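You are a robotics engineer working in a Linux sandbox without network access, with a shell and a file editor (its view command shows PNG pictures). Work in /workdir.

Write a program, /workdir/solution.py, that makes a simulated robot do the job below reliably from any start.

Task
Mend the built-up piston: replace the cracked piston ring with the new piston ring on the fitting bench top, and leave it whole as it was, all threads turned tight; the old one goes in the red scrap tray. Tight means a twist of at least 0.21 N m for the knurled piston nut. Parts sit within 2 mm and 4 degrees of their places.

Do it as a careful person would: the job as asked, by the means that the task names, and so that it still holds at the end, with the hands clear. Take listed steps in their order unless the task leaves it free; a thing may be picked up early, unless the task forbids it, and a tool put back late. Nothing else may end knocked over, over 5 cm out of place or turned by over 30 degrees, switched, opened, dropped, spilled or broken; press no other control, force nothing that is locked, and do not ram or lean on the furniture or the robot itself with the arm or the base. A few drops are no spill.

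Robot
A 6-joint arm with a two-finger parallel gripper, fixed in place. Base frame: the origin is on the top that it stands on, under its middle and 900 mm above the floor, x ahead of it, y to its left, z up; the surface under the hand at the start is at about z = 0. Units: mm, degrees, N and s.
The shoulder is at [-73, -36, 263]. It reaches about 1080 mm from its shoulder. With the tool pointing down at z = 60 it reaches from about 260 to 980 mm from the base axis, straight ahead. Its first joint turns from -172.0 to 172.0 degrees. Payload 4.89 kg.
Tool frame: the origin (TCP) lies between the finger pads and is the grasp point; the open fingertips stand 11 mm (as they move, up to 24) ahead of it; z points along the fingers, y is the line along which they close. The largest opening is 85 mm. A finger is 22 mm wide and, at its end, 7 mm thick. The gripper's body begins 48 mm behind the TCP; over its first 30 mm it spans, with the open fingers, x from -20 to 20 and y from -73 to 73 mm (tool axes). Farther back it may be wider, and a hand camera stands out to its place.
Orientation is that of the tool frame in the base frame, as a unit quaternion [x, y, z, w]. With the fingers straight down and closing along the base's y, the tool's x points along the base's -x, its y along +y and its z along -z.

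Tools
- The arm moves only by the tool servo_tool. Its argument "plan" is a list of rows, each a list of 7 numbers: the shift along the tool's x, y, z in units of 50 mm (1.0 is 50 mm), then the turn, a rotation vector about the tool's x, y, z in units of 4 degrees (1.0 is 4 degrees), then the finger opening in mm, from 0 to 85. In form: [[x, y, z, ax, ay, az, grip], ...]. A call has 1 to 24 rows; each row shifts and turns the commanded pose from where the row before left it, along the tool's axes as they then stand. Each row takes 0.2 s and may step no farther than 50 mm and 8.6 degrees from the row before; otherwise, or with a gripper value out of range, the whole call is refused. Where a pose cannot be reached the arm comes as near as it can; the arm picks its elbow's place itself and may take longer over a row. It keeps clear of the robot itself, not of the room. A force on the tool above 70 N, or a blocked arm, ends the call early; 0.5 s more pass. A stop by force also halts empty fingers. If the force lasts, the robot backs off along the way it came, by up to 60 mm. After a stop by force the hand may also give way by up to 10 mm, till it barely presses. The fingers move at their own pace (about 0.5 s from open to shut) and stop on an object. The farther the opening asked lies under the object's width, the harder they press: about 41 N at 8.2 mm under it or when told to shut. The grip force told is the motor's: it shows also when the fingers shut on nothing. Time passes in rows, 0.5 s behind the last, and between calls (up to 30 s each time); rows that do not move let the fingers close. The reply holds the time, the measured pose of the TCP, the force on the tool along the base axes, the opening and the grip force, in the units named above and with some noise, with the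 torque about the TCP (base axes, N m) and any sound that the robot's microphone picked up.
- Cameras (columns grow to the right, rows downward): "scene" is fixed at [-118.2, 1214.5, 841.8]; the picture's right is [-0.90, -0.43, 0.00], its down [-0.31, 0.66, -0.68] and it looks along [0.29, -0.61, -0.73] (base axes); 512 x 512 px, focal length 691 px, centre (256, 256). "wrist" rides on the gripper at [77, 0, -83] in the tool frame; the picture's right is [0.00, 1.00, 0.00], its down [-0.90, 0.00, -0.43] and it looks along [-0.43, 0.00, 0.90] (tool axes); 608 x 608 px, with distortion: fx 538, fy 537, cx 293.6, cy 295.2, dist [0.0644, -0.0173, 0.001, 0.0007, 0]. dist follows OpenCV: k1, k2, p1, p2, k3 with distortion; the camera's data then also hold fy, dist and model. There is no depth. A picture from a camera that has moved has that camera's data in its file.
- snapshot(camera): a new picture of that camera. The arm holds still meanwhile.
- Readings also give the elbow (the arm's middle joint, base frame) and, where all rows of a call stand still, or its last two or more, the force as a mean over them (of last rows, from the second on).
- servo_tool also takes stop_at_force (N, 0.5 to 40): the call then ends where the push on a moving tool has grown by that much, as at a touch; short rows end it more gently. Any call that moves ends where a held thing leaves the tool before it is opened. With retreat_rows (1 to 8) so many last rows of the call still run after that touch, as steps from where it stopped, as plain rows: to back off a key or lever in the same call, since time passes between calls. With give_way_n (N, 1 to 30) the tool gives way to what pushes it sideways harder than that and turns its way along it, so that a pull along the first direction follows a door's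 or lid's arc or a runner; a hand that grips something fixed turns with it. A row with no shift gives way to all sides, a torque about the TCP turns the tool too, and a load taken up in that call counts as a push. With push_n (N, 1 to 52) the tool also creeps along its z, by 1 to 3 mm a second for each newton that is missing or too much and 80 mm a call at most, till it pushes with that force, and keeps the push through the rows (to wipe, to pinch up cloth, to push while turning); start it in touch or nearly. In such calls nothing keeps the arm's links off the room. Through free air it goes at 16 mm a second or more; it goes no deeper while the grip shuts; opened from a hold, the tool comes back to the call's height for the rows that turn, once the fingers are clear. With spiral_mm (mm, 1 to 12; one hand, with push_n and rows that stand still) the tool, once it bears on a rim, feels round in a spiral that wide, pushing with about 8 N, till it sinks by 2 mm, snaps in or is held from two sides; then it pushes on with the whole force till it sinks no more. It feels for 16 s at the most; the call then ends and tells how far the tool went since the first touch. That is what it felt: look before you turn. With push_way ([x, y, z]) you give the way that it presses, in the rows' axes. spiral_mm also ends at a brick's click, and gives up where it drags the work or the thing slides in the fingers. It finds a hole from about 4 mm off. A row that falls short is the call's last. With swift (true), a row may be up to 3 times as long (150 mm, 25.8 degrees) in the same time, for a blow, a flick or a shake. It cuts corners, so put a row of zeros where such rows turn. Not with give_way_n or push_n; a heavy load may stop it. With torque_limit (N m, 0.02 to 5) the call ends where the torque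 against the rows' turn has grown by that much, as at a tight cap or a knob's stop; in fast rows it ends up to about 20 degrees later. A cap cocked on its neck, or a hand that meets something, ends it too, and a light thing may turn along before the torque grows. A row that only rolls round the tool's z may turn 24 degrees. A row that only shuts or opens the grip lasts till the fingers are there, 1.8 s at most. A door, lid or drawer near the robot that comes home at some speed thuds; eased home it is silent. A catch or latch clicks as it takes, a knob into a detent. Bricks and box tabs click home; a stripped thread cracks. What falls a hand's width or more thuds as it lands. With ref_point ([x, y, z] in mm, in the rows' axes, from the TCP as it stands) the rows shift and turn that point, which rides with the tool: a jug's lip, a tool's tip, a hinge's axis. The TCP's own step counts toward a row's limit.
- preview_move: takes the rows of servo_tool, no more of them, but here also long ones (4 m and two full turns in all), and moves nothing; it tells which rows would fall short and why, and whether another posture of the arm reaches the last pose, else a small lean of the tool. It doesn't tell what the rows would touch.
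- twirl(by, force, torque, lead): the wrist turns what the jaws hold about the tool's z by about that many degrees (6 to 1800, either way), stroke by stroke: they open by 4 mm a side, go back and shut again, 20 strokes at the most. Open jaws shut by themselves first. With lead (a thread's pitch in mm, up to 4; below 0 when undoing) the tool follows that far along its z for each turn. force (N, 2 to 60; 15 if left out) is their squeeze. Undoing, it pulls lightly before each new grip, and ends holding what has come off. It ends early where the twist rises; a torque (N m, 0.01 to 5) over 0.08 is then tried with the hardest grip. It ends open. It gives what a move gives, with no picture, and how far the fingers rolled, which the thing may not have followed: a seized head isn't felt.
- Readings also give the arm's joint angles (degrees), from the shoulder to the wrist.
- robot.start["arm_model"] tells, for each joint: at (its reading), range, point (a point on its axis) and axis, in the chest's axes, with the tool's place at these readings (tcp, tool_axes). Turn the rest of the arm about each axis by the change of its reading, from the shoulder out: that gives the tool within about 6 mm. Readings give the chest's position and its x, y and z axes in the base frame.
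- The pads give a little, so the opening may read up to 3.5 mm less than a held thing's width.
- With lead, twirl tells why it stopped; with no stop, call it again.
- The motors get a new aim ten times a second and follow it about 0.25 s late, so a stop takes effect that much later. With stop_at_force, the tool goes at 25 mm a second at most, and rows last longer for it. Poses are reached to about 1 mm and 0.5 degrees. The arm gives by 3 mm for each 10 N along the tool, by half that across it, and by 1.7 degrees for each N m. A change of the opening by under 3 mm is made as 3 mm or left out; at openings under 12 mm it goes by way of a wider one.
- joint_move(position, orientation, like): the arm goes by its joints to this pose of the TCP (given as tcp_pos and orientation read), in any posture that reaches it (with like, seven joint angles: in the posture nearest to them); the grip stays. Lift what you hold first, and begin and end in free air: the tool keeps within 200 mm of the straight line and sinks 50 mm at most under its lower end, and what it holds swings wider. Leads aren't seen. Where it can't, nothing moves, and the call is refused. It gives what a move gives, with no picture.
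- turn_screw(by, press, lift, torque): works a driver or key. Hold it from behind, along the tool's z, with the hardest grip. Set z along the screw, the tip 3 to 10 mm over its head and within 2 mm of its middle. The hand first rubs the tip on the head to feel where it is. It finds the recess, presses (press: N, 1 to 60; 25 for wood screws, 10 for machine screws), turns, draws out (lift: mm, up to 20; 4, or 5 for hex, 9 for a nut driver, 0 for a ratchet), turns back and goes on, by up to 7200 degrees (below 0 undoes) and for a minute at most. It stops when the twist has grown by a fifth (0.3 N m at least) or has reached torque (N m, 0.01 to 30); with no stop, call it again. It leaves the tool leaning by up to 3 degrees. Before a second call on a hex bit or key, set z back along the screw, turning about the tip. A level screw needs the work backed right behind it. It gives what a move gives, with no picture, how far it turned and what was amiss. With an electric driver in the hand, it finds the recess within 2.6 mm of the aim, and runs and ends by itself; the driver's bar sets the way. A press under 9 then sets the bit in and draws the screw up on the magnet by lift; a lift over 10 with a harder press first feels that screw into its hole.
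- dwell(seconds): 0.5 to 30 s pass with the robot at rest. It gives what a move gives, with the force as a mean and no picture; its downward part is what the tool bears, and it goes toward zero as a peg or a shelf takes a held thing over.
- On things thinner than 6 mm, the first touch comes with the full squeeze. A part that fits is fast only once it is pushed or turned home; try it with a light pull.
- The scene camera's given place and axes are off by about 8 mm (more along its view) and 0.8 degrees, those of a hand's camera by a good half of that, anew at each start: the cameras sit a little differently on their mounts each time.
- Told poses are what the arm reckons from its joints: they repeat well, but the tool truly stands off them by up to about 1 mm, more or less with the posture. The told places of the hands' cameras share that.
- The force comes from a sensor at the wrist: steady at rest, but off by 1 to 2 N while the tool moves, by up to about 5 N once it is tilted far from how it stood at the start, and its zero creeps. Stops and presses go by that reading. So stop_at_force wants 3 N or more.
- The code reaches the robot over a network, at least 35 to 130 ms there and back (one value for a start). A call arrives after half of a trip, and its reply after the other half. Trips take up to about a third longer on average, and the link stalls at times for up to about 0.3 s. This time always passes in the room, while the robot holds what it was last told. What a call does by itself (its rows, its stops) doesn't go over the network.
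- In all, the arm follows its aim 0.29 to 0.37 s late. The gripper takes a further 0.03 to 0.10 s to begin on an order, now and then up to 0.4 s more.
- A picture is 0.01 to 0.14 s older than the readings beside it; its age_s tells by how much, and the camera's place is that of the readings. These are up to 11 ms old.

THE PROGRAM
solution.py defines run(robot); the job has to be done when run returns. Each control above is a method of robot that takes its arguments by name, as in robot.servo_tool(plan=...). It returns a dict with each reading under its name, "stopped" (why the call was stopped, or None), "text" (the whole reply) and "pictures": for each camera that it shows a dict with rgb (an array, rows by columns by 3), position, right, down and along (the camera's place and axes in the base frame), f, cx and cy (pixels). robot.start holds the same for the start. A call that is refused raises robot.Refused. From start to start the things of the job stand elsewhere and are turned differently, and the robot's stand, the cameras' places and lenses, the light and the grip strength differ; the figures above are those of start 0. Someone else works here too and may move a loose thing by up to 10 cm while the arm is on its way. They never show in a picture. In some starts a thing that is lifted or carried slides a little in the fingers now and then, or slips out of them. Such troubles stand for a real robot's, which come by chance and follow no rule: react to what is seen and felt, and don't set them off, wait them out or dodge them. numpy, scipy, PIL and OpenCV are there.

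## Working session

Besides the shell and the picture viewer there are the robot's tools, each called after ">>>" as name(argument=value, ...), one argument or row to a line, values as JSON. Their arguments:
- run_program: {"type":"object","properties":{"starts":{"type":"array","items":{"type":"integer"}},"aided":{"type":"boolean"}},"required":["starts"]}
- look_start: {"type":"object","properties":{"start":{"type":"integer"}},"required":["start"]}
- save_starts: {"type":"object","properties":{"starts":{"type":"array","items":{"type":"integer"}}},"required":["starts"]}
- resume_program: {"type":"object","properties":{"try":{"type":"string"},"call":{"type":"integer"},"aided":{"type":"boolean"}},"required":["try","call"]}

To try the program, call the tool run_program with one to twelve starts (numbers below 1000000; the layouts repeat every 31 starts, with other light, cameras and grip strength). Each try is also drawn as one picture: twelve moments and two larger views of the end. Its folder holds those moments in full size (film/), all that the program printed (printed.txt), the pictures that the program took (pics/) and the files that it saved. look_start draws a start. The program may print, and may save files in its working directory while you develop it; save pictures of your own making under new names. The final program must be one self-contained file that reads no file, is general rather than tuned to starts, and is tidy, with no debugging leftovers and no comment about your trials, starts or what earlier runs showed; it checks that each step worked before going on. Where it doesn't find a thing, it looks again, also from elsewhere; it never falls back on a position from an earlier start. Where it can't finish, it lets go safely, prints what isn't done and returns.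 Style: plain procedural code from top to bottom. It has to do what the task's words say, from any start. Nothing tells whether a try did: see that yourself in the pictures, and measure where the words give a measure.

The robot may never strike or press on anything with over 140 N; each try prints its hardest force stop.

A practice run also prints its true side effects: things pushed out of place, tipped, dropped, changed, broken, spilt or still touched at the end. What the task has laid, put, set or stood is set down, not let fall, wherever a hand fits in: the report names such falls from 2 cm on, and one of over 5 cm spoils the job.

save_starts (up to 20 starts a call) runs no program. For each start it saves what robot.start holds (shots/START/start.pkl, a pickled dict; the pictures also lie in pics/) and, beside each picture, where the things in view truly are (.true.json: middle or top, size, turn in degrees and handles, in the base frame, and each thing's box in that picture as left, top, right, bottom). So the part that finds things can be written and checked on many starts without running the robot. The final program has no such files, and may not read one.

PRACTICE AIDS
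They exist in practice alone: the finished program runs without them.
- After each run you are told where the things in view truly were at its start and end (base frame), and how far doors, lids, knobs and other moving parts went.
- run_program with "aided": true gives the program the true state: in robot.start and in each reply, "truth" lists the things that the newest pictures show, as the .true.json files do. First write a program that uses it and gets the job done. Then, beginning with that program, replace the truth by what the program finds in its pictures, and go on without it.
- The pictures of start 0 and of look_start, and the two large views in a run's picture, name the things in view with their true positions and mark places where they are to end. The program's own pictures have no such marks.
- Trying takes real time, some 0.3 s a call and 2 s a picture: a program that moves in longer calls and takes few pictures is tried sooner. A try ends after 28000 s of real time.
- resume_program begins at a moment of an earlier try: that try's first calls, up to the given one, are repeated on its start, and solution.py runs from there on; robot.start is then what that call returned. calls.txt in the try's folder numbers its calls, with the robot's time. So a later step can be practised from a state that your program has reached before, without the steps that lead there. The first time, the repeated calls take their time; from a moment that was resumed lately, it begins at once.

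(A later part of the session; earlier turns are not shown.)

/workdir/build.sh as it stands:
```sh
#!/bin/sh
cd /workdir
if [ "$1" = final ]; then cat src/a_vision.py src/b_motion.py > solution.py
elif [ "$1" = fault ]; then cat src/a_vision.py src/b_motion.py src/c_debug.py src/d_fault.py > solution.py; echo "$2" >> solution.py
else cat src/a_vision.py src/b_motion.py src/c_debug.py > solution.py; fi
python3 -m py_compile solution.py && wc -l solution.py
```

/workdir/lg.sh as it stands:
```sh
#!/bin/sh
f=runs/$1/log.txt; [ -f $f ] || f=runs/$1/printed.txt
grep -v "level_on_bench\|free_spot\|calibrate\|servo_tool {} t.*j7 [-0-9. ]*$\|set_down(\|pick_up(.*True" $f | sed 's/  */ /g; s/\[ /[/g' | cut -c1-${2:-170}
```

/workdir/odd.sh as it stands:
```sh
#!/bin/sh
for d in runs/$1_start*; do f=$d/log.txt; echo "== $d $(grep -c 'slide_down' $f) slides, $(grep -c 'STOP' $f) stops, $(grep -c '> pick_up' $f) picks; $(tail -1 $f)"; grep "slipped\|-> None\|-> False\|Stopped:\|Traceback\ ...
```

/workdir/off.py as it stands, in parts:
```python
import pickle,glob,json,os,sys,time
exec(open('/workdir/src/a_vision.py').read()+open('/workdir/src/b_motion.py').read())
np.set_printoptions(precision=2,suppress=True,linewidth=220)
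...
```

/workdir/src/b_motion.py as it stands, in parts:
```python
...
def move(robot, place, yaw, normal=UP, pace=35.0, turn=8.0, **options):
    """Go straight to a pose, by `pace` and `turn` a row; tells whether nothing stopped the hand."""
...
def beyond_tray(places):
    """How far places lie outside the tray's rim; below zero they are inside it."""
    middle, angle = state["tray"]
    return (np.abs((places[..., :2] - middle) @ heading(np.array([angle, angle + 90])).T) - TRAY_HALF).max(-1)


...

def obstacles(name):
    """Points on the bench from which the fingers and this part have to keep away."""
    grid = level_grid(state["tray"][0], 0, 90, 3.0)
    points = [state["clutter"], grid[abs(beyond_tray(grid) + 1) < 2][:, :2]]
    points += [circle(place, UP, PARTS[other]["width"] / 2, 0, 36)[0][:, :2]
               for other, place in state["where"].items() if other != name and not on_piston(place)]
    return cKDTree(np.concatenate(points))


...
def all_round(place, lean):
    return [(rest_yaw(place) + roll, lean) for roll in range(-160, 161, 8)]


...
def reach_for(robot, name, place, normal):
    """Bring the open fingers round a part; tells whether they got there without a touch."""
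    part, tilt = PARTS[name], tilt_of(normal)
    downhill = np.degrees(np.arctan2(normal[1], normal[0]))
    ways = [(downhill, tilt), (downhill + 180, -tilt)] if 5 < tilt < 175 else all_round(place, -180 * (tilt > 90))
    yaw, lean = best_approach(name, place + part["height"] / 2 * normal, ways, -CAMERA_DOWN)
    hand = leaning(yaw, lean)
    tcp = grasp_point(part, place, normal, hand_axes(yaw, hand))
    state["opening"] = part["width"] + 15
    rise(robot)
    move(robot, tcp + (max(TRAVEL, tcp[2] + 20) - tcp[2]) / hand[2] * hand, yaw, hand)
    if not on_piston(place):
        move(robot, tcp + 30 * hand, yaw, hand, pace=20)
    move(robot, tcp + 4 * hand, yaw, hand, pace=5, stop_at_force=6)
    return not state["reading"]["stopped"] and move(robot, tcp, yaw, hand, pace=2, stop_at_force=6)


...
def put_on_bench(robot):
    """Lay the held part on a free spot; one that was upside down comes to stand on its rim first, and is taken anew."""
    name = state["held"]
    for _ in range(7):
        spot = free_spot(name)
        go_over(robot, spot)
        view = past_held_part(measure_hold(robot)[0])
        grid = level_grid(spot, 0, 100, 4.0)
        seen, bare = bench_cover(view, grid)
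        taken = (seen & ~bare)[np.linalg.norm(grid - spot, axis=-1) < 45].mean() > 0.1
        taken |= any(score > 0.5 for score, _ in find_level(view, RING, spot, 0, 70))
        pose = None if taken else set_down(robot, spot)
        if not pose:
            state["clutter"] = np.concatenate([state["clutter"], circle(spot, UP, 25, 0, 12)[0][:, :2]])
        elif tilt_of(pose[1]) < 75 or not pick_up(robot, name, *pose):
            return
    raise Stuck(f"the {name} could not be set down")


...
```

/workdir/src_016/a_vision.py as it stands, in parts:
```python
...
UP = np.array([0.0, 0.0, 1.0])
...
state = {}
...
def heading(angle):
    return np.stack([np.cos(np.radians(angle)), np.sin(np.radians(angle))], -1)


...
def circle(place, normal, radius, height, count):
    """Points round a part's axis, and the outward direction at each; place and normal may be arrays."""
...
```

```bash
cd /workdir && ./lg.sh 017_start7 190 | sed -n '/bring(new ring/,/bring(spacer/p' | head -40; echo ====; ./lg.sh 017_start12 190 | grep -B8 -A12 "slipped" | head -40; echo ===; grep -B6 -A3 "set_down(.*None" runs/017_start3/log.txt | sed 's/  */ /g' | cut -c1-200
```

```text
> bring(new ring) t=463 call=155
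 examine(new ring [203. 408.32 -0. ] False) -> ([202.86 408.26 -0. ], [0. 0. 1.]) #34
 > pick_up(new ring [202.86 408.26 -0. ] [0. 0. 1.]) t=466 call=157
 best_approach() -> (52.81, 0) #34
 pick_up(new ring [202.86 408.26 -0. ] [0. 0. 1.]) -> False w 76.0 f 0 #34
 search_pose() -> (0.06, [205.35 393.43 4.46], [-0.16 -0.22 0.96]) #37
 examine(new ring [202.86 408.26 -0. ] True) -> None #37
 search_pose() -> (0.74, [186.29 343.29 0.22], [0.01 0.01 1. ]) #41
 examine(new ring [186.22 343.23 -0. ] True) -> ([186.42 343.39 -0. ], [0. 0. 1.]) #41
 > pick_up(new ring [186.42 343.39 -0. ] [0. 0. 1.]) t=501 call=178
 best_approach() -> (48.47, 0) #41
 > put_on_piston() t=520 call=185
 search_pose() -> (0.75, [91.01 570.1 133.86], [0.01 -0. 1. ]) #42
 measure_hold() -> ({}, True) hold ([-0.66 0.78 21.6 ], 0.00) #42
 . servo_tool {'stop_at_force': 5} t 530.7 [92.1, 568.8, 91.3] part [91.61 569.71 69.7 ] F [-0.6, 1.1, 1.0] Tz 0.0 w 59.6 35.7 j7 -0.2 STOP16 changed by as much as was asked; the c 
 slide_down([91.26 569.93] 73.36 94.00 70) -> 69.70 #42
 search_pose() -> (0.69, [91.46 568.75 70.38], [0. 0. 1.]) #43
 examine(new ring [91.45 569.53 70. ] False) -> ([91.46 568.75 70.38], [0. 0. 1.]) #43
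> bring(spacer) t=535 call=193
====
 slide_down([92.83 669.74] 75.72 94.00 87) -> 87.00 #41
 search_pose() -> (0.85, [93.69 669.8 86.4 ], [-0. -0. 1.]) #42
 examine(sound ring [93.23 669.69 87. ] False) -> ([93.69 669.8 86.4 ], [-0. -0. 1.]) #42
> bring(follower) t=557 call=206
 examine(follower [93.85 531.9 -0. ] False) -> ([93.86 531.73 -0. ], [0. 0. 1.]) #43
 > pick_up(follower [93.86 531.73 -0. ] [0. 0. 1.]) t=560 call=208
 best_approach() -> (71.90, 0) #43
 . servo_tool {} t 572.4 [93.5, 531.4, 109.7] part [93.58 531.52 88.2 ] F [-0.6, 0.0, -1.1] Tz 0.01 w 48.5 0.1 j7 -0.3 STOP5: the held thing left the tool; the comm 
The follower slipped out of the fingers; looking for it.
 search_pose() -> (0.83, [87.69 531.75 -0.38], [0.01 -0. 1. ]) #47
 search_pose() -> (0.78, [87.82 531.74 8.15], [-0.02 -0. -1. ]) #47
 examine(follower [87.64 531.54 -0. ] True) -> ([87.77 531.59 -0. ], [0. 0. 1.]) #47
 > pick_up(follower [87.77 531.59 -0. ] [0. 0. 1.]) t=586 call=225
 best_approach() -> (72.54, 0) #47
 > put_on_piston() t=613 call=232
 search_pose() -> (0.75, [93.15 670.19 133.29], [0.01 -0.01 1. ]) #48
 measure_hold() -> ({}, True) hold ([-0.38 0.28 21.3 ], 0.00) #48
 . servo_tool {'stop_at_force': 5} t 620.1 [93.4, 669.5, 125.3] part [93.14 670.04 104. ] F [0.0, 0.1, 0.0] Tz 0.01 w 58.7 44.0 j7 -0.1 STOP13 changed by as much as was asked; the c 
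 . servo_tool {'stop_at_force': 5} t 622.9 [93.2, 669.2, 125.2] part [93.09 669.48 103.89] F [0.2, -0.5, -0.5] Tz 0.02 w 58.7 43.8 j7 0.1 STOP4 changed by as much as was asked; the co 
 . servo_tool {'stop_at_force': 5} t 625.9 [93.1, 669.5, 125.4] part [92.97 670.08 104.1 ] F [0.6, -0.1, -0.4] Tz 0.02 w 58.7 43.8 j7 -0.2 STOP4 changed by as much as was asked; the co 
 . servo_tool {'stop_at_force': 5} t 628.5 [93.2, 669.3, 125.4] part [93.04 669.64 104.09] F [2.8, 0.4, -1.9] Tz 0.01 w 58.7 43.9 j7 -0.1 STOP4 changed by as much as was asked; the co 
===
 best_approach() -> (-34.09, -38) #16
 pick_up(nut [ 530.56 -245.78 12.34] [-0. -0. -1.]) -> True w 27.6 f 37 #16
 free_spot(nut) -> [ 530.41 -245.67 0. ] #16
 search_pose() -> (0.81, [ 528.4 -242.91 148.8 ], [-0.47 0.41 -0.78]) #17
 measure_hold() -> ({}, True) hold ([ 2.81 0.62 16.12], 141.71) #17
 best_approach() -> (-170.09, 52.00) #17
 set_down([ 530.41 -245.67 0. ]) -> None #17
 free_spot(nut) -> [686.41 -23.67 0. ] #17
 search_pose() -> (0.75, [684.01 -22.21 147.91], [-0.61 0.15 -0.78]) #18
 measure_hold() -> ({}, True) hold ([ 2.37 0.79 16.12], 141.61) #18
```

```bash
cd /workdir && ./lg.sh 017_start12 190 | sed -n '/t 628.5/,$p' | head -40; echo; grep -A12 "set_down(.*None" runs/017_start3/log.txt | sed 's/  */ /g' | cut -c1-200; grep -B12 "set_down(.*None" runs/017_start3/log.txt | grep servo | cut -c1-200
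```

```text
 . servo_tool {'stop_at_force': 5} t 628.5 [93.2, 669.3, 125.4] part [93.04 669.64 104.09] F [2.8, 0.4, -1.9] Tz 0.01 w 58.7 43.9 j7 -0.1 STOP4 changed by as much as was asked; the co 
 . servo_tool {'stop_at_force': 5} t 631.3 [93.1, 669.3, 125.4] part [93. 669.85 104.1 ] F [3.0, -0.2, -0.1] Tz 0.02 w 58.7 43.6 j7 0.0 STOP4 changed by as much as was asked; the co 
 slide_down([92.62 669.74] 75.72 119.00 94) -> 104.10 #48
 search_pose() -> (0.82, [93.76 669.51 93.72], [0. 0. 1.]) #49
 examine(follower [93.23 669.69 94. ] False) -> ([93.76 669.51 93.72], [0. 0. 1.]) #49
> screw_on() t=636 call=248
 > bring(nut) t=636 call=248
 examine(nut [202.62 585.08 -0. ] False) -> ([202.48 584.86 -0. ], [0. 0. 1.]) #50
 > pick_up(nut [202.48 584.86 -0. ] [0. 0. 1.]) t=638 call=250
 best_approach() -> (63.54, 0) #50
 > put_on_piston() t=652 call=257
 search_pose() -> (0.74, [92.86 671.7 127.6 ], [-0. -0.02 1. ]) #51
 measure_hold() -> ({}, True) hold ([-1.04 0.62 26.5 ], 0.00) #51
 slide_down([92.98 669.64] 75.72 119.00 113.20) -> 109.30 #51
 > put_on_bench() t=661 call=262
 search_pose() -> (0.80, [201.65 587.32 141.1 ], [-0.02 -0.02 -1. ]) #52
 measure_hold() -> ({}, True) hold ([-1.36 0.42 13.5 ], 178.20) #52
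 best_approach() -> (63.69, -1.80) #52
 . servo_tool {'stop_at_force': 4} t 671.4 [200.8, 583.8, 26.9] part [201.17 585.58 13.44] F [0.0, -0.3, 0.1] Tz 0.02 w 26.7 43.9 j7 -0.1 STOP5 changed by as much as was asked; the co 
 > pick_up(nut [201.17 585.58 13.44] [-0. -0. -1.]) t=675 call=270
 best_approach() -> (63.69, -38) #52
 search_pose() -> (0.75, [199.56 583.21 146.35], [-0.28 -0.56 -0.78]) #53
 measure_hold() -> ({}, True) hold ([3.45 0.77 16.83], 141.07) #53
 best_approach() -> (79.69, 56.00) #53
 . servo_tool {'stop_at_force': 4} t 699.2 [205.7, 607.8, 23.5] part [202.16 592.29 16.96] F [1.4, -1.5, -0.1] Tz -0.17 w 26.7 43.1 j7 -6.7 STOP4 changed by as much as was asked; the co 
 > pick_up(nut [202.16 592.29 16.96] [-0.17 -0.98 0.09]) t=703 call=285
 best_approach() -> (79.91, -38.00) #53
 search_pose() -> (0.67, [201.88 589.38 136.39], [-0.34 -0.72 0.6 ]) #54
 measure_hold() -> ({}, True) hold ([-3.12 0.61 28.01], 52.81) #54
 best_approach() -> (23.69, 44.00) #54
 . servo_tool {'stop_at_force': 4} t 728.6 [219.0, 592.5, 25.5] part [203.04 586.24 3.13] F [1.6, 1.7, -0.3] Tz 0.11 w 28.1 43.9 j7 23.1 STOP5 changed by as much as was asked; the co 
 examine(nut [203.04 586.24 0. ] False) -> ([202.5 585.49 -0. ], [0. 0. 1.]) #55
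 > pick_up(nut [202.5 585.49 -0. ] [0. 0. 1.]) t=735 call=302
 best_approach() -> (63.57, 0) #55
 > put_on_piston() t=748 call=309
 search_pose() -> (0.75, [92.2 670.13 126.96], [-0.01 -0.02 1. ]) #56
 measure_hold() -> ({}, True) hold ([-0.51 0.85 26.9 ], 0.00) #56
 . servo_tool {'stop_at_force': 5} t 753.8 [94.1, 669.4, 139.9] part [93.52 670.12 113. ] F [-0.4, 0.3, -0.1] Tz 0.03 w 28.1 43.7 j7 -0.2 STOP7 changed by as much as was asked; the co 
 slide_down([93.1 669.59] 75.72 119.00 113.20) -> 113.00 #56
 search_pose() -> (0.81, [93.27 669.94 112.79], [-0. -0. 1.]) #57

 set_down([ 530.41 -245.67 0. ]) -> None #17
 free_spot(nut) -> [686.41 -23.67 0. ] #17
 search_pose() -> (0.75, [684.01 -22.21 147.91], [-0.61 0.15 -0.78]) #18
 measure_hold() -> ({}, True) hold ([ 2.37 0.79 16.12], 141.61) #18
 best_approach() -> (-22.41, 56.00) #18
 . servo_tool {'stop_at_force': 4} t 343.7 [705.8, -32.9, 22.5] part [692.53 -26.57 15.43] F [-4.0, 4.5, -3.3] Tz 0.32 w 27.2 37.0 j7 3.2 STOP5 changed by as much as was asked; the co 
 set_down([686.41 -23.67 0. ]) -> ([692.53 -26.57 15.43], [-0.92 0.38 0.07]) #18
 > pick_up(nut [692.53 -26.57 15.43] [-0.92 0.38 0.07]) t=347 call=76
 best_approach() -> (-22.43, -28.00) #18
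 pick_up(nut [692.53 -26.57 15.43] [-0.92 0.38 0.07]) -> True w 27.9 f 37 #18
 free_spot(nut) -> [686.41 -23.67 0. ] #18
 search_pose() -> (0.72, [691.61 -24.58 141.33], [-0.86 0.22 0.46]) #19
 measure_hold() -> ({}, True) hold ([-5.53 0.66 25.17], 62.38) #19
         . servo_tool {'stop_at_force': 4} t 290.2 [528.8, -244.7, 25.9] part [ 530.56 -245.78   12.34] F [0.4, -0.8, 0.4] Tz 0.0 w 26.8 36.4 j7 0.1 STOP6 changed by as much as was asked; the co 
```

```bash
cd /workdir && for d in runs/01[1-7]_start*; do [ -f $d/log.txt ] && awk -v d=$d '/slide_down.* 119.00 94\)/{print d, n, $0; n=0} /put_on_piston\(\) t/{n=0} /STOP/{n++}' $d/log.txt | sed 's/  */ /g' ; done | awk '{print $2}' | sort | uniq -c
```

```text
     10 1
      2 2
      2 3
      1 4
      8 5
```

```bash
cd /workdir && ./build.sh fault "SALT=5; MODE='piston'; SPAN=(8,45); WHICH=list(PARTS); WHEN=('put_on_bench','put_in_tray')"
```

```text
1274 solution.py
```

>>> run_program(
  starts=[1,4,5,9,15,18],
  aided=true,
)

```text
start 1: the program ran to its end; ended at 1082 s after 417 calls; force stops 0; side effects: none; picture: runs/018_start1/film.png
truly, at the start (base frame, mm): piston ring middle [74.0, 366.0, 4.0], turned 53.0 degrees; bronze spacer ring middle [94.0, 570.0, 82.0], turned 90.0 degrees; piston ring middle [94.0, 570.0, 90.0], turned 90.0 degrees; piston follower middle [94.0, 570.0, 99.0], turned 90.0 degrees; knurled piston nut middle [94.0, 570.0, 110.0], turned 90.0 degrees; cracked piston ring middle [94.0, 570.0, 74.0], turned 90.0 degrees; scrap tray top [154.0, 784.0, 4.0], turned 106.0 degrees; red scrap tray middle [154.0, 784.0, 13.0], turned 106.0 degrees
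truly, at the end (base frame, mm): piston ring middle [94.0, 570.0, 73.0], turned 42.0 degrees; bronze spacer ring middle [94.0, 570.0, 82.0], turned -94.0 degrees; piston ring middle [93.0, 570.0, 90.0], turned 70.0 degrees; piston follower middle [94.0, 570.0, 99.0], turned 42.0 degrees; knurled piston nut middle [94.0, 570.0, 110.0], turned 158.0 degrees; cracked piston ring middle [154.0, 785.0, 8.0], turned 37.0 degrees; scrap tray top [154.0, 784.0, 4.0], turned 106.0 degrees; red scrap tray middle [154.0, 784.0, 13.0], turned 106.0 degrees; ink pad middle [-186.0, 540.0, 8.0], turned 90.0 degrees; rubber stamp middle [-186.0, 670.0, 39.0], turned 90.0 degrees; second fitting bench drawer middle [82.0, 673.0, -122.0], slid to 0.0 (shut 0.0, open 445.0); job card middle [-186.0, 370.0, 0.0], turned 96.0 degrees
truly, parts that move: second fitting bench drawer slides from 0 (shut) to 445 (open) mm: 0 at the start, 0 to 0 on the way, 0 at the end; left fitting bench drawer slides from 0 (shut) to 445 (open) mm: 0 at the start, 0 to 0 on the way, 0 at the end
The piston is mended and its nut is tight.
END t 1082.4 calls 417 pics 94 cpu 235.807451266

start 4: the program ran to its end; ended at 1046 s after 387 calls; force stops 0; side effects: none; picture: runs/018_start4/film.png
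truly, at the start (base frame, mm): piston ring middle [257.0, 612.0, 4.0], turned 107.0 degrees; bronze spacer ring middle [144.0, 621.0, 82.0], turned 90.0 degrees; piston ring middle [144.0, 621.0, 90.0], turned 90.0 degrees; piston follower middle [144.0, 621.0, 99.0], turned 90.0 degrees; knurled piston nut middle [144.0, 621.0, 110.0], turned 90.0 degrees; cracked piston ring middle [144.0, 621.0, 73.0], turned 90.0 degrees; scrap tray top [227.0, 767.0, 4.0], turned 82.0 degrees; ear defenders middle [-296.0, 441.0, 418.0], turned -90.0 degrees
truly, at the end (base frame, mm): piston ring middle [144.0, 620.0, 73.0], turned 124.0 degrees; bronze spacer ring middle [144.0, 620.0, 82.0], turned 167.0 degrees; piston ring middle [144.0, 621.0, 90.0], turned 52.0 degrees; piston follower middle [144.0, 621.0, 99.0], turned 46.0 degrees; knurled piston nut middle [144.0, 621.0, 110.0], turned -30.0 degrees; cracked piston ring middle [228.0, 765.0, 8.0], turned -42.0 degrees; scrap tray top [227.0, 767.0, 4.0], turned 82.0 degrees; red scrap tray middle [227.0, 767.0, 13.0], turned 82.0 degrees; ink pad middle [-136.0, 591.0, 8.0], turned 90.0 degrees; rubber stamp middle [-136.0, 721.0, 39.0], turned 90.0 degrees; second fitting bench drawer middle [133.0, 724.0, -123.0], slid to 0.0 (shut 0.0, open 445.0); job card middle [-136.0, 421.0, 0.0], turned 96.0 degrees
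truly, parts that move: second fitting bench drawer slides from 0 (shut) to 445 (open) mm: 0 at the start, 0 to 0 on the way, 0 at the end
The piston is mended and its nut is tight.
END t 1046.1 calls 387 pics 85 cpu 183.92999135

start 5: the program ran to its end; ended at 1327 s after 545 calls; force stops 0; side effects: none; picture: runs/018_start5/film.png
truly, at the start (base frame, mm): piston ring middle [193.0, 460.0, 4.0], turned 55.0 degrees; bronze spacer ring middle [94.0, 570.0, 82.0], turned 90.0 degrees; piston ring middle [94.0, 570.0, 90.0], turned 90.0 degrees; piston follower middle [94.0, 570.0, 99.0], turned 90.0 degrees; knurled piston nut middle [94.0, 570.0, 110.0], turned 90.0 degrees; cracked piston ring middle [94.0, 570.0, 74.0], turned 90.0 degrees; scrap tray top [16.0, 733.0, 4.0], turned 69.0 degrees; ear defenders middle [-346.0, 390.0, 418.0], turned -90.0 degrees; flat screwdriver middle [-358.0, 111.0, 404.0], turned 142.0 degrees; job card middle [-186.0, 370.0, 0.0], turned 96.0 degrees; steel parts dish middle [-226.0, 200.0, 21.0], turned 90.0 degrees; pipe wrench middle [-353.0, 670.0, 341.0], turned 19.0 degrees; ink pad middle [-186.0, 540.0, 8.0], turned 90.0 degrees
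truly, at the end (base frame, mm): piston ring middle [94.0, 570.0, 73.0], turned 69.0 degrees; bronze spacer ring middle [94.0, 571.0, 82.0], turned -107.0 degrees; piston ring middle [94.0, 570.0, 90.0], turned 149.0 degrees; piston follower middle [94.0, 571.0, 99.0], turned 87.0 degrees; knurled piston nut middle [94.0, 570.0, 110.0], turned -36.0 degrees; cracked piston ring middle [7.0, 746.0, 8.0], turned 88.0 degrees; scrap tray top [9.0, 746.0, 4.0], turned 66.0 degrees; red scrap tray middle [9.0, 746.0, 13.0], turned 66.0 degrees; ink pad middle [-186.0, 540.0, 8.0], turned 90.0 degrees; rubber stamp middle [-186.0, 670.0, 39.0], turned 90.0 degrees; second fitting bench drawer middle [82.0, 673.0, -122.0], slid to 0.0 (shut 0.0, open 445.0); job card middle [-186.0, 370.0, 0.0], turned 96.0 degrees
truly, parts that move: second fitting bench drawer slides from 0 (shut) to 445 (open) mm: 0 at the start, 0 to 0 on the way, 0 at the end; left fitting bench drawer slides from 0 (shut) to 445 (open) mm: 0 at the start, 0 to 0 on the way, 0 at the end
The piston is mended and its nut is tight.
END t 1326.9 calls 545 pics 123 cpu 292.876169868

start 9: the program ran to its end; ended at 502 s after 124 calls; force stops 0; side effects: none; picture: runs/018_start9/film.png
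truly, at the start (base frame, mm): piston ring middle [244.0, 554.0, 3.0], turned 179.0 degrees; bronze spacer ring middle [144.0, 570.0, 82.0], turned 90.0 degrees; piston ring middle [144.0, 570.0, 90.0], turned 90.0 degrees; piston follower middle [144.0, 570.0, 99.0], turned 90.0 degrees; knurled piston nut middle [144.0, 570.0, 110.0], turned 90.0 degrees; cracked piston ring middle [144.0, 570.0, 73.0], turned 90.0 degrees; scrap tray top [100.0, 793.0, 4.0], turned 83.0 degrees
truly, at the end (base frame, mm): piston ring middle [244.0, 554.0, 3.0], turned 179.0 degrees; bronze spacer ring middle [144.0, 571.0, 82.0], turned 90.0 degrees; piston ring middle [145.0, 570.0, 90.0], turned 90.0 degrees; piston follower middle [79.0, 883.0, 17.0], turned -177.0 degrees; knurled piston nut middle [12.0, 600.0, 6.0], turned 165.0 degrees; cracked piston ring middle [144.0, 570.0, 73.0], turned 90.0 degrees; scrap tray top [100.0, 792.0, 4.0], turned 83.0 degrees; red scrap tray middle [100.0, 792.0, 13.0], turned 83.0 degrees; ink pad middle [-136.0, 540.0, 8.0], turned 90.0 degrees; rubber stamp middle [-136.0, 670.0, 39.0], turned 90.0 degrees; second fitting bench drawer middle [132.0, 673.0, -123.0], slid to 0.0 (shut 0.0, open 445.0); job card middle [-136.0, 370.0, 0.0], turned 96.0 degrees
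truly, parts that move: second fitting bench drawer slides from 0 (shut) to 445 (open) mm: 0 at the start, 0 to 0 on the way, 0 at the end
Stopped: the follower was not found. Not done: take off the follower; take off the sound ring; take off the spacer; put the cracked ring in the tray; fit the new ring; fit the spacer; fit the sound ring; fit the follower; fit and tighten the nut.
END t 501.5 calls 124 pics 44 cpu 147.344771735

start 15: the program ran to its end; ended at 838 s after 232 calls; force stops 0; side effects: none; picture: runs/018_start15/film.png
truly, at the start (base frame, mm): piston ring middle [371.0, 304.0, 4.0], turned 116.0 degrees; bronze spacer ring middle [539.0, 267.0, 82.0], turned 45.0 degrees; piston ring middle [539.0, 267.0, 91.0], turned 45.0 degrees; piston follower middle [539.0, 267.0, 99.0], turned 45.0 degrees; knurled piston nut middle [539.0, 267.0, 110.0], turned 45.0 degrees; cracked piston ring middle [539.0, 267.0, 74.0], turned 45.0 degrees; scrap tray top [701.0, 305.0, 4.0], turned 66.0 degrees
truly, at the end (base frame, mm): piston ring middle [371.0, 304.0, 4.0], turned 116.0 degrees; bronze spacer ring middle [538.0, 267.0, 82.0], turned 45.0 degrees; piston ring middle [539.0, 268.0, 91.0], turned 45.0 degrees; piston follower middle [737.0, 326.0, 9.0], turned 160.0 degrees; knurled piston nut middle [510.0, 400.0, 7.0], turned 118.0 degrees; cracked piston ring middle [539.0, 267.0, 74.0], turned 45.0 degrees; scrap tray top [717.0, 327.0, 4.0], turned 59.0 degrees; red scrap tray middle [717.0, 327.0, 13.0], turned 59.0 degrees; second fitting bench drawer middle [603.0, 348.0, -122.0], slid to 0.0 (shut 0.0, open 445.0); rubber stamp middle [412.0, 536.0, 39.0], turned 45.0 degrees; ink pad middle [320.0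, 444.0, 8.0], turned 45.0 degrees
truly, parts that move: second fitting bench drawer slides from 0 (shut) to 445 (open) mm: 0 at the start, 0 to 0 on the way, 0 at the end
Stopped: the follower could not be brought to its place. Not done: take off the follower; take off the sound ring; take off the spacer; put the cracked ring in the tray; fit the new ring; fit the spacer; fit the sound ring; fit the follower; fit and tighten the nut.
END t 838.2 calls 232 pics 68 cpu 276.305320558

start 18: the program ran to its end; ended at 1154 s after 420 calls; force stops 0; side effects: none; picture: runs/018_start18/film.png
truly, at the start (base frame, mm): piston ring middle [643.0, -216.0, 4.0], turned 80.0 degrees; bronze spacer ring middle [520.0, -144.0, 82.0], turned 0.0 degrees; piston ring middle [520.0, -144.0, 90.0], turned 0.0 degrees; piston follower middle [520.0, -144.0, 99.0], turned 0.0 degrees; knurled piston nut middle [520.0, -144.0, 110.0], turned 0.0 degrees; cracked piston ring middle [520.0, -144.0, 74.0], turned 0.0 degrees
truly, at the end (base frame, mm): piston ring middle [520.0, -144.0, 73.0], turned 126.0 degrees; bronze spacer ring middle [520.0, -143.0, 82.0], turned -32.0 degrees; piston ring middle [520.0, -144.0, 90.0], turned -1.0 degrees; piston follower middle [520.0, -144.0, 99.0], turned 18.0 degrees; knurled piston nut middle [520.0, -144.0, 110.0], turned -161.0 degrees; cracked piston ring middle [734.0, -46.0, 8.0], turned 39.0 degrees; red scrap tray middle [735.0, -46.0, 13.0], turned 7.0 degrees; ink pad middle [490.0, 136.0, 8.0], turned 0.0 degrees; rubber stamp middle [620.0, 136.0, 39.0], turned 0.0 degrees; second fitting bench drawer middle [623.0, -132.0, -122.0], slid to 0.0 (shut 0.0, open 445.0); job card middle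 [320.0, 136.0, 0.0], turned 6.0 degrees
truly, parts that move: second fitting bench drawer slides from 0 (shut) to 445 (open) mm: 0 at the start, 0 to 0 on the way, 0 at the end; left fitting bench drawer slides from 0 (shut) to 445 (open) mm: 0 at the start, 0 to 0 on the way, 0 at the end
The piston is mended and its nut is tight.
END t 1153.4 calls 420 pics 97 cpu 228.306340971
```

```bash
cd /workdir; ./lg.sh 018_start15 170 | sed -n '/DROP follower/,$p' | head -70
```

```text
DROP follower put_on_bench r 25 [([198, 60, 9], 180)]
The follower slipped out of the fingers; looking for it.
 search_pose() -> (0.29, [538.5 266.67 91.53], [-0. 0. 1.]) #39
 search_pose() -> (0.45, [537.38 267.64 83.71], [-0.54 -0.22 0.82]) #39
 examine(follower [562.57 277.4 134.41] True) -> None #39
 search_pose() -> (0.59, [737.92 326.53 5.84], [-0.04 -0.01 1. ]) #43
 search_pose() -> (0.86, [737.65 326.44 14.64], [0.01 0. -1. ]) #43
 examine(follower [741.86 329.53 -0. ] True) -> ([737.65 326.44 14.64], [0.01 0. -1. ]) #43
 > pick_up(follower [737.65 326.44 14.64] [0.01 0. -1. ]) t=507 call=129
 best_approach() -> (-112.46, -38) #43
 . servo_tool {'stop_at_force': 6} t 532.6 [744.9, 342.0, 44.1] part None F [0.2, 1.9, 0.3] Tz 0.03 w 74.8 0.0 j7 143.5 STOP6 changed by as much as was asked; the co 
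 pick_up(follower [737.65 326.44 14.64] [0.01 0. -1. ]) -> False w 74.8 f 0 #43
 search_pose() -> (0.60, [738.18 326.59 5.09], [-0.05 -0.01 1. ]) #46
 search_pose() -> (0.87, [737.75 326.5 14.09], [0.02 0.01 -1. ]) #46
 examine(follower [737.65 326.44 14.64] True) -> ([737.75 326.5 14.09], [0.02 0.01 -1. ]) #46
 > pick_up(follower [737.75 326.5 14.09] [0.02 0.01 -1. ]) t=546 call=141
 best_approach() -> (-112.46, -38) #46
 . servo_tool {'stop_at_force': 6} t 571.8 [744.6, 342.1, 44.4] part None F [-0.1, 0.9, 1.4] Tz 0.01 w 74.8 0.2 j7 143.5 STOP5 changed by as much as was asked; the co 
 pick_up(follower [737.75 326.5 14.09] [0.02 0.01 -1. ]) -> False w 74.8 f 0 #46
 search_pose() -> (0.59, [738.06 326.58 5.56], [-0.05 -0.02 1. ]) #49
 search_pose() -> (0.86, [737.67 326.44 14.49], [0.02 0. -1. ]) #49
 examine(follower [737.75 326.5 14.09] True) -> ([737.67 326.44 14.49], [0.02 0. -1. ]) #49
 > pick_up(follower [737.67 326.44 14.49] [0.02 0. -1. ]) t=585 call=153
 best_approach() -> (-112.46, -38) #49
 . servo_tool {'stop_at_force': 6} t 609.9 [744.0, 341.4, 44.0] part None F [-0.7, 1.3, 1.6] Tz 0.02 w 74.8 0.1 j7 143.6 STOP6 changed by as much as was asked; the co 
 pick_up(follower [737.67 326.44 14.49] [0.02 0. -1. ]) -> False w 74.8 f 0 #49
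 search_pose() -> (0.60, [737.8 326.28 5.54], [-0.04 -0.02 1. ]) #52
 search_pose() -> (0.87, [737.46 326.12 14.53], [0.01 0. -1. ]) #52
 examine(follower [737.67 326.44 14.49] True) -> ([737.46 326.12 14.53], [0.01 0. -1. ]) #52
 > pick_up(follower [737.46 326.12 14.53] [0.01 0. -1. ]) t=624 call=165
 best_approach() -> (-112.48, -38) #52
 . servo_tool {'stop_at_force': 6} t 649.3 [744.7, 339.7, 43.8] part None F [1.0, 0.9, 0.4] Tz -0.03 w 74.8 1.0 j7 143.4 STOP6 changed by as much as was asked; the co 
 pick_up(follower [737.46 326.12 14.53] [0.01 0. -1. ]) -> False w 74.8 f 1 #52
 search_pose() -> (0.59, [737.83 326.45 5.4 ], [-0.04 -0.03 1. ]) #55
 search_pose() -> (0.86, [737.53 326.16 14.52], [0.01 0. -1. ]) #55
 examine(follower [737.46 326.12 14.53] True) -> ([737.53 326.16 14.52], [0.01 0. -1. ]) #55
 > pick_up(follower [737.53 326.16 14.52] [0.01 0. -1. ]) t=662 call=177
 best_approach() -> (-112.48, -38) #55
 . servo_tool {'stop_at_force': 6} t 688.3 [743.7, 340.4, 44.5] part None F [0.3, 1.1, 1.2] Tz 0.0 w 74.8 0.6 j7 143.3 STOP5 changed by as much as was asked; the co 
 pick_up(follower [737.53 326.16 14.52] [0.01 0. -1. ]) -> False w 74.8 f 1 #55
 search_pose() -> (0.60, [737.83 326.36 5.58], [-0.05 -0.01 1. ]) #58
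 search_pose() -> (0.86, [737.5 326.27 14.51], [0.01 0.01 -1. ]) #58
 examine(follower [737.53 326.16 14.52] True) -> ([737.5 326.27 14.51], [0.01 0.01 -1. ]) #58
 > pick_up(follower [737.5 326.27 14.51] [0.01 0.01 -1. ]) t=701 call=189
 best_approach() -> (-112.47, -38) #58
 . servo_tool {'stop_at_force': 6} t 727.3 [743.4, 341.1, 44.3] part None F [0.1, 1.0, 2.0] Tz -0.07 w 74.8 0.1 j7 143.4 STOP6 changed by as much as was asked; the co 
 pick_up(follower [737.5 326.27 14.51] [0.01 0.01 -1. ]) -> False w 74.8 f 0 #58
 search_pose() -> (0.59, [737.71 326.44 5.12], [-0.05 -0.02 1. ]) #61
 search_pose() -> (0.86, [737.34 326.22 14.2 ], [0.02 0.01 -1. ]) #61
 examine(follower [737.5 326.27 14.51] True) -> ([737.34 326.22 14.2 ], [0.02 0.01 -1. ]) #61
 > pick_up(follower [737.34 326.22 14.2 ] [0.02 0.01 -1. ]) t=740 call=201
 best_approach() -> (-112.47, -38) #61
 . servo_tool {'stop_at_force': 6} t 763.6 [744.1, 340.5, 44.5] part None F [1.1, 2.0, 1.1] Tz -0.01 w 74.8 0.6 j7 143.6 STOP5 changed by as much as was asked; the co 
 pick_up(follower [737.34 326.22 14.2 ] [0.02 0.01 -1. ]) -> False w 74.8 f 1 #61
 search_pose() -> (0.60, [737.51 326.06 5.61], [-0.04 -0.02 1. ]) #64
 search_pose() -> (0.87, [737.17 325.93 14.58], [0.01 0.01 -1. ]) #64
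 examine(follower [737.34 326.22 14.2 ] True) -> ([737.17 325.93 14.58], [0.01 0.01 -1. ]) #64
 > pick_up(follower [737.17 325.93 14.58] [0.01 0.01 -1. ]) t=777 call=213
 best_approach() -> (-112.49, -38) #64
 . servo_tool {'stop_at_force': 6} t 803.0 [744.4, 341.2, 44.1] part None F [0.7, 2.0, -0.2] Tz -0.01 w 74.8 0.3 j7 143.5 STOP5 changed by as much as was asked; the co 
 pick_up(follower [737.17 325.93 14.58] [0.01 0.01 -1. ]) -> False w 74.8 f 0 #64
 search_pose() -> (0.59, [737.4 325.87 5.59], [-0.04 -0.02 1. ]) #67
 search_pose() -> (0.86, [737.08 325.68 14.52], [0.01 0. -1. ]) #67
 examine(follower [737.17 325.93 14.58] True) -> ([737.08 325.68 14.52], [0.01 0. -1. ]) #67
 > pick_up(follower [737.08 325.68 14.52] [0.01 0. -1. ]) t=816 call=225
 best_approach() -> (-112.51, -38) #67
 . servo_tool {'stop_at_force': 6} t 834.4 [743.9, 340.4, 44.3] part None F [-0.2, 1.0, 2.1] Tz -0.04 w 74.8 0.3 j7 143.3 STOP6 changed by as much as was asked; the co 
 pick_up(follower [737.08 325.68 14.52] [0.01 0. -1. ]) -> False w 74.8 f 0 #67
Stopped: the follower could not be brought to its place. Not done: take off the follower; take off the sound ring; take off the spacer; put the cracked ring in the tray; 
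> withdraw() t=836 call=230
```

```bash
cd /workdir && python3 - <<'EOF'
p='src/b_motion.py'; s=open(p).read()
s=s.replace('''    ways = [(downhill, tilt), (downhill + 180, -tilt)] if 5 < tilt < 175 else all_round(place, -180 * (tilt > 90))
''','''    turn_over = tilt > 90 and beyond_tray(place) > 0
    ways = [(downhill, tilt), (downhill + 180, -tilt)] if 5 < tilt < 175 else all_round(place, -180 * turn_over)
''')
s=s.replace('''    return not state["reading"]["stopped"] and move(robot, tcp, yaw, hand, pace=2, stop_at_force=6)
''','''    if not state["reading"]["stopped"] and move(robot, tcp, yaw, hand, pace=2, stop_at_force=6):
        return True
    keep_clear_of(place[:2] + (part["width"] / 2 + 11) * heading(yaw + np.array([-90, 90])))
    return False
''')
s=s.replace('''            state["clutter"] = np.concatenate([state["clutter"], circle(spot, UP, 25, 0, 12)[0][:, :2]])
''','''            keep_clear_of(circle(spot, UP, 25, 0, 12)[0][:, :2])
''')
s=s.replace('''def obstacles(name):
''','''def keep_clear_of(points):
    state["clutter"] = np.concatenate([state["clutter"], points])


def obstacles(name):
''')
open(p,'w').write(s)
EOF
./odd.sh 018 3 | grep "==" ; grep -h "DROP" runs/018_start*/log.txt | cut -c1-100; grep -n "tray" runs/018_start5/log.txt | sed 's/  */ /g' | cut -c1-150 | head
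```

```text
== runs/018_start1 5 slides, 11 stops, 16 picks; END t 1082.4 calls 417 pics 94 cpu 235.807451266
== runs/018_start15 0 slides, 11 stops, 13 picks; END t 838.2 calls 232 pics 68 cpu 276.305320558
== runs/018_start18 5 slides, 10 stops, 15 picks; END t 1153.4 calls 420 pics 97 cpu 228.306340971
== runs/018_start4 5 slides, 11 stops, 15 picks; END t 1046.1 calls 387 pics 85 cpu 183.92999135
== runs/018_start5 7 slides, 15 stops, 21 picks; END t 1326.9 calls 545 pics 123 cpu 292.876169868
== runs/018_start9 0 slides, 1 stops, 3 picks; END t 501.5 calls 124 pics 44 cpu 147.344771735
DROP nut put_on_bench r 27 [([-83, -4, 13], 90)]
DROP follower put_on_bench r 43 [([58, 22, 8], 171)]
DROP sound ring put_on_bench r 12 [([-20, -203, 4], 0), ([0, 16, 89], 36)]
DROP spacer put_on_bench r 36 [([7, -80, 5], 180)]
DROP cracked ring put_in_tray r 42 [([-77, -60, 7], 8)]
DROP nut put_on_bench r 10 [([151, -38, 13], 90)]
DROP follower put_on_bench r 25 [([198, 60, 9], 180)]
DROP nut put_on_bench r 14 [([-40, -68, 13], 90)]
DROP follower put_on_bench r 39 [([-65, 137, 5], 0)]
DROP sound ring put_on_bench r 17 [([123, -71, 4], 0), ([0, 1, 91], 0)]
DROP spacer put_on_bench r 15 [([-7, 2, 93], 24)]
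DROP cracked ring put_in_tray r 29 [([-188, -58, 4], 0)]
DROP nut put_on_bench r 44 [([-162, -19, 7], 0)]
DROP follower put_on_bench r 18 [([-10, 99, 5], 180)]
DROP sound ring put_on_bench r 17 [([114, -8, 4], 0), ([0, 4, 93], 9)]
DROP spacer put_on_bench r 19 [([14, -1, 90], 39)]
DROP cracked ring put_in_tray r 13 [([13, -4, 88], 41)]
DROP nut put_on_bench r 15 [([71, -7, 13], 90)]
DROP follower put_on_bench r 25 [([-34, 66, 10], 11)]
DROP sound ring put_on_bench r 26 [([100, -109, 4], 0), ([-57, 99, 20], 145)]
DROP spacer put_on_bench r 26 [([91, 38, 5], 180)]
DROP cracked ring put_in_tray r 37 []
DROP nut put_on_bench r 19 [([-22, -5, 110], 7)]
DROP follower put_on_bench r 25 [([-66, 315, 17], 151)]
22: find_tray([ 93.42 569.2 ] 340) -> (0.82, [ 15.42 731.2 ], 69.00) #9
23: find_tray([ 93.42 569.2 ] 340) -> (0.12, [409.42 551.2 ], 135.00) #9
24: find_tray([ 93.42 569.2 ] 340) -> (0.60, [ 7.42 725.2 ], 159.00) #9
27: find_tray([ 15.42 731.2 ] 130) -> (0.91, [ 17.42 735.2 ], 69.00) #11
168:DROP cracked ring put_in_tray r 37 []
173: find_tray([ 17.42 735.2 ] 130) -> (0.90, [ 7.42 747.2 ], 66.00) #85
177: > put_in_tray() t=806 call=279
178: find_tray([ 7.42 747.2 ] 130) -> (0.74, [ 7.42 745.2 ], 66.00) #86
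186: find_tray([ 7.42 745.2 ] 130) -> (0.86, [ 7.42 747.2 ], 66.00) #89
```

```bash
cd /workdir && ./build.sh; mkdir -p src_019 && cp src/* src_019/
```

```text
1244 solution.py
```

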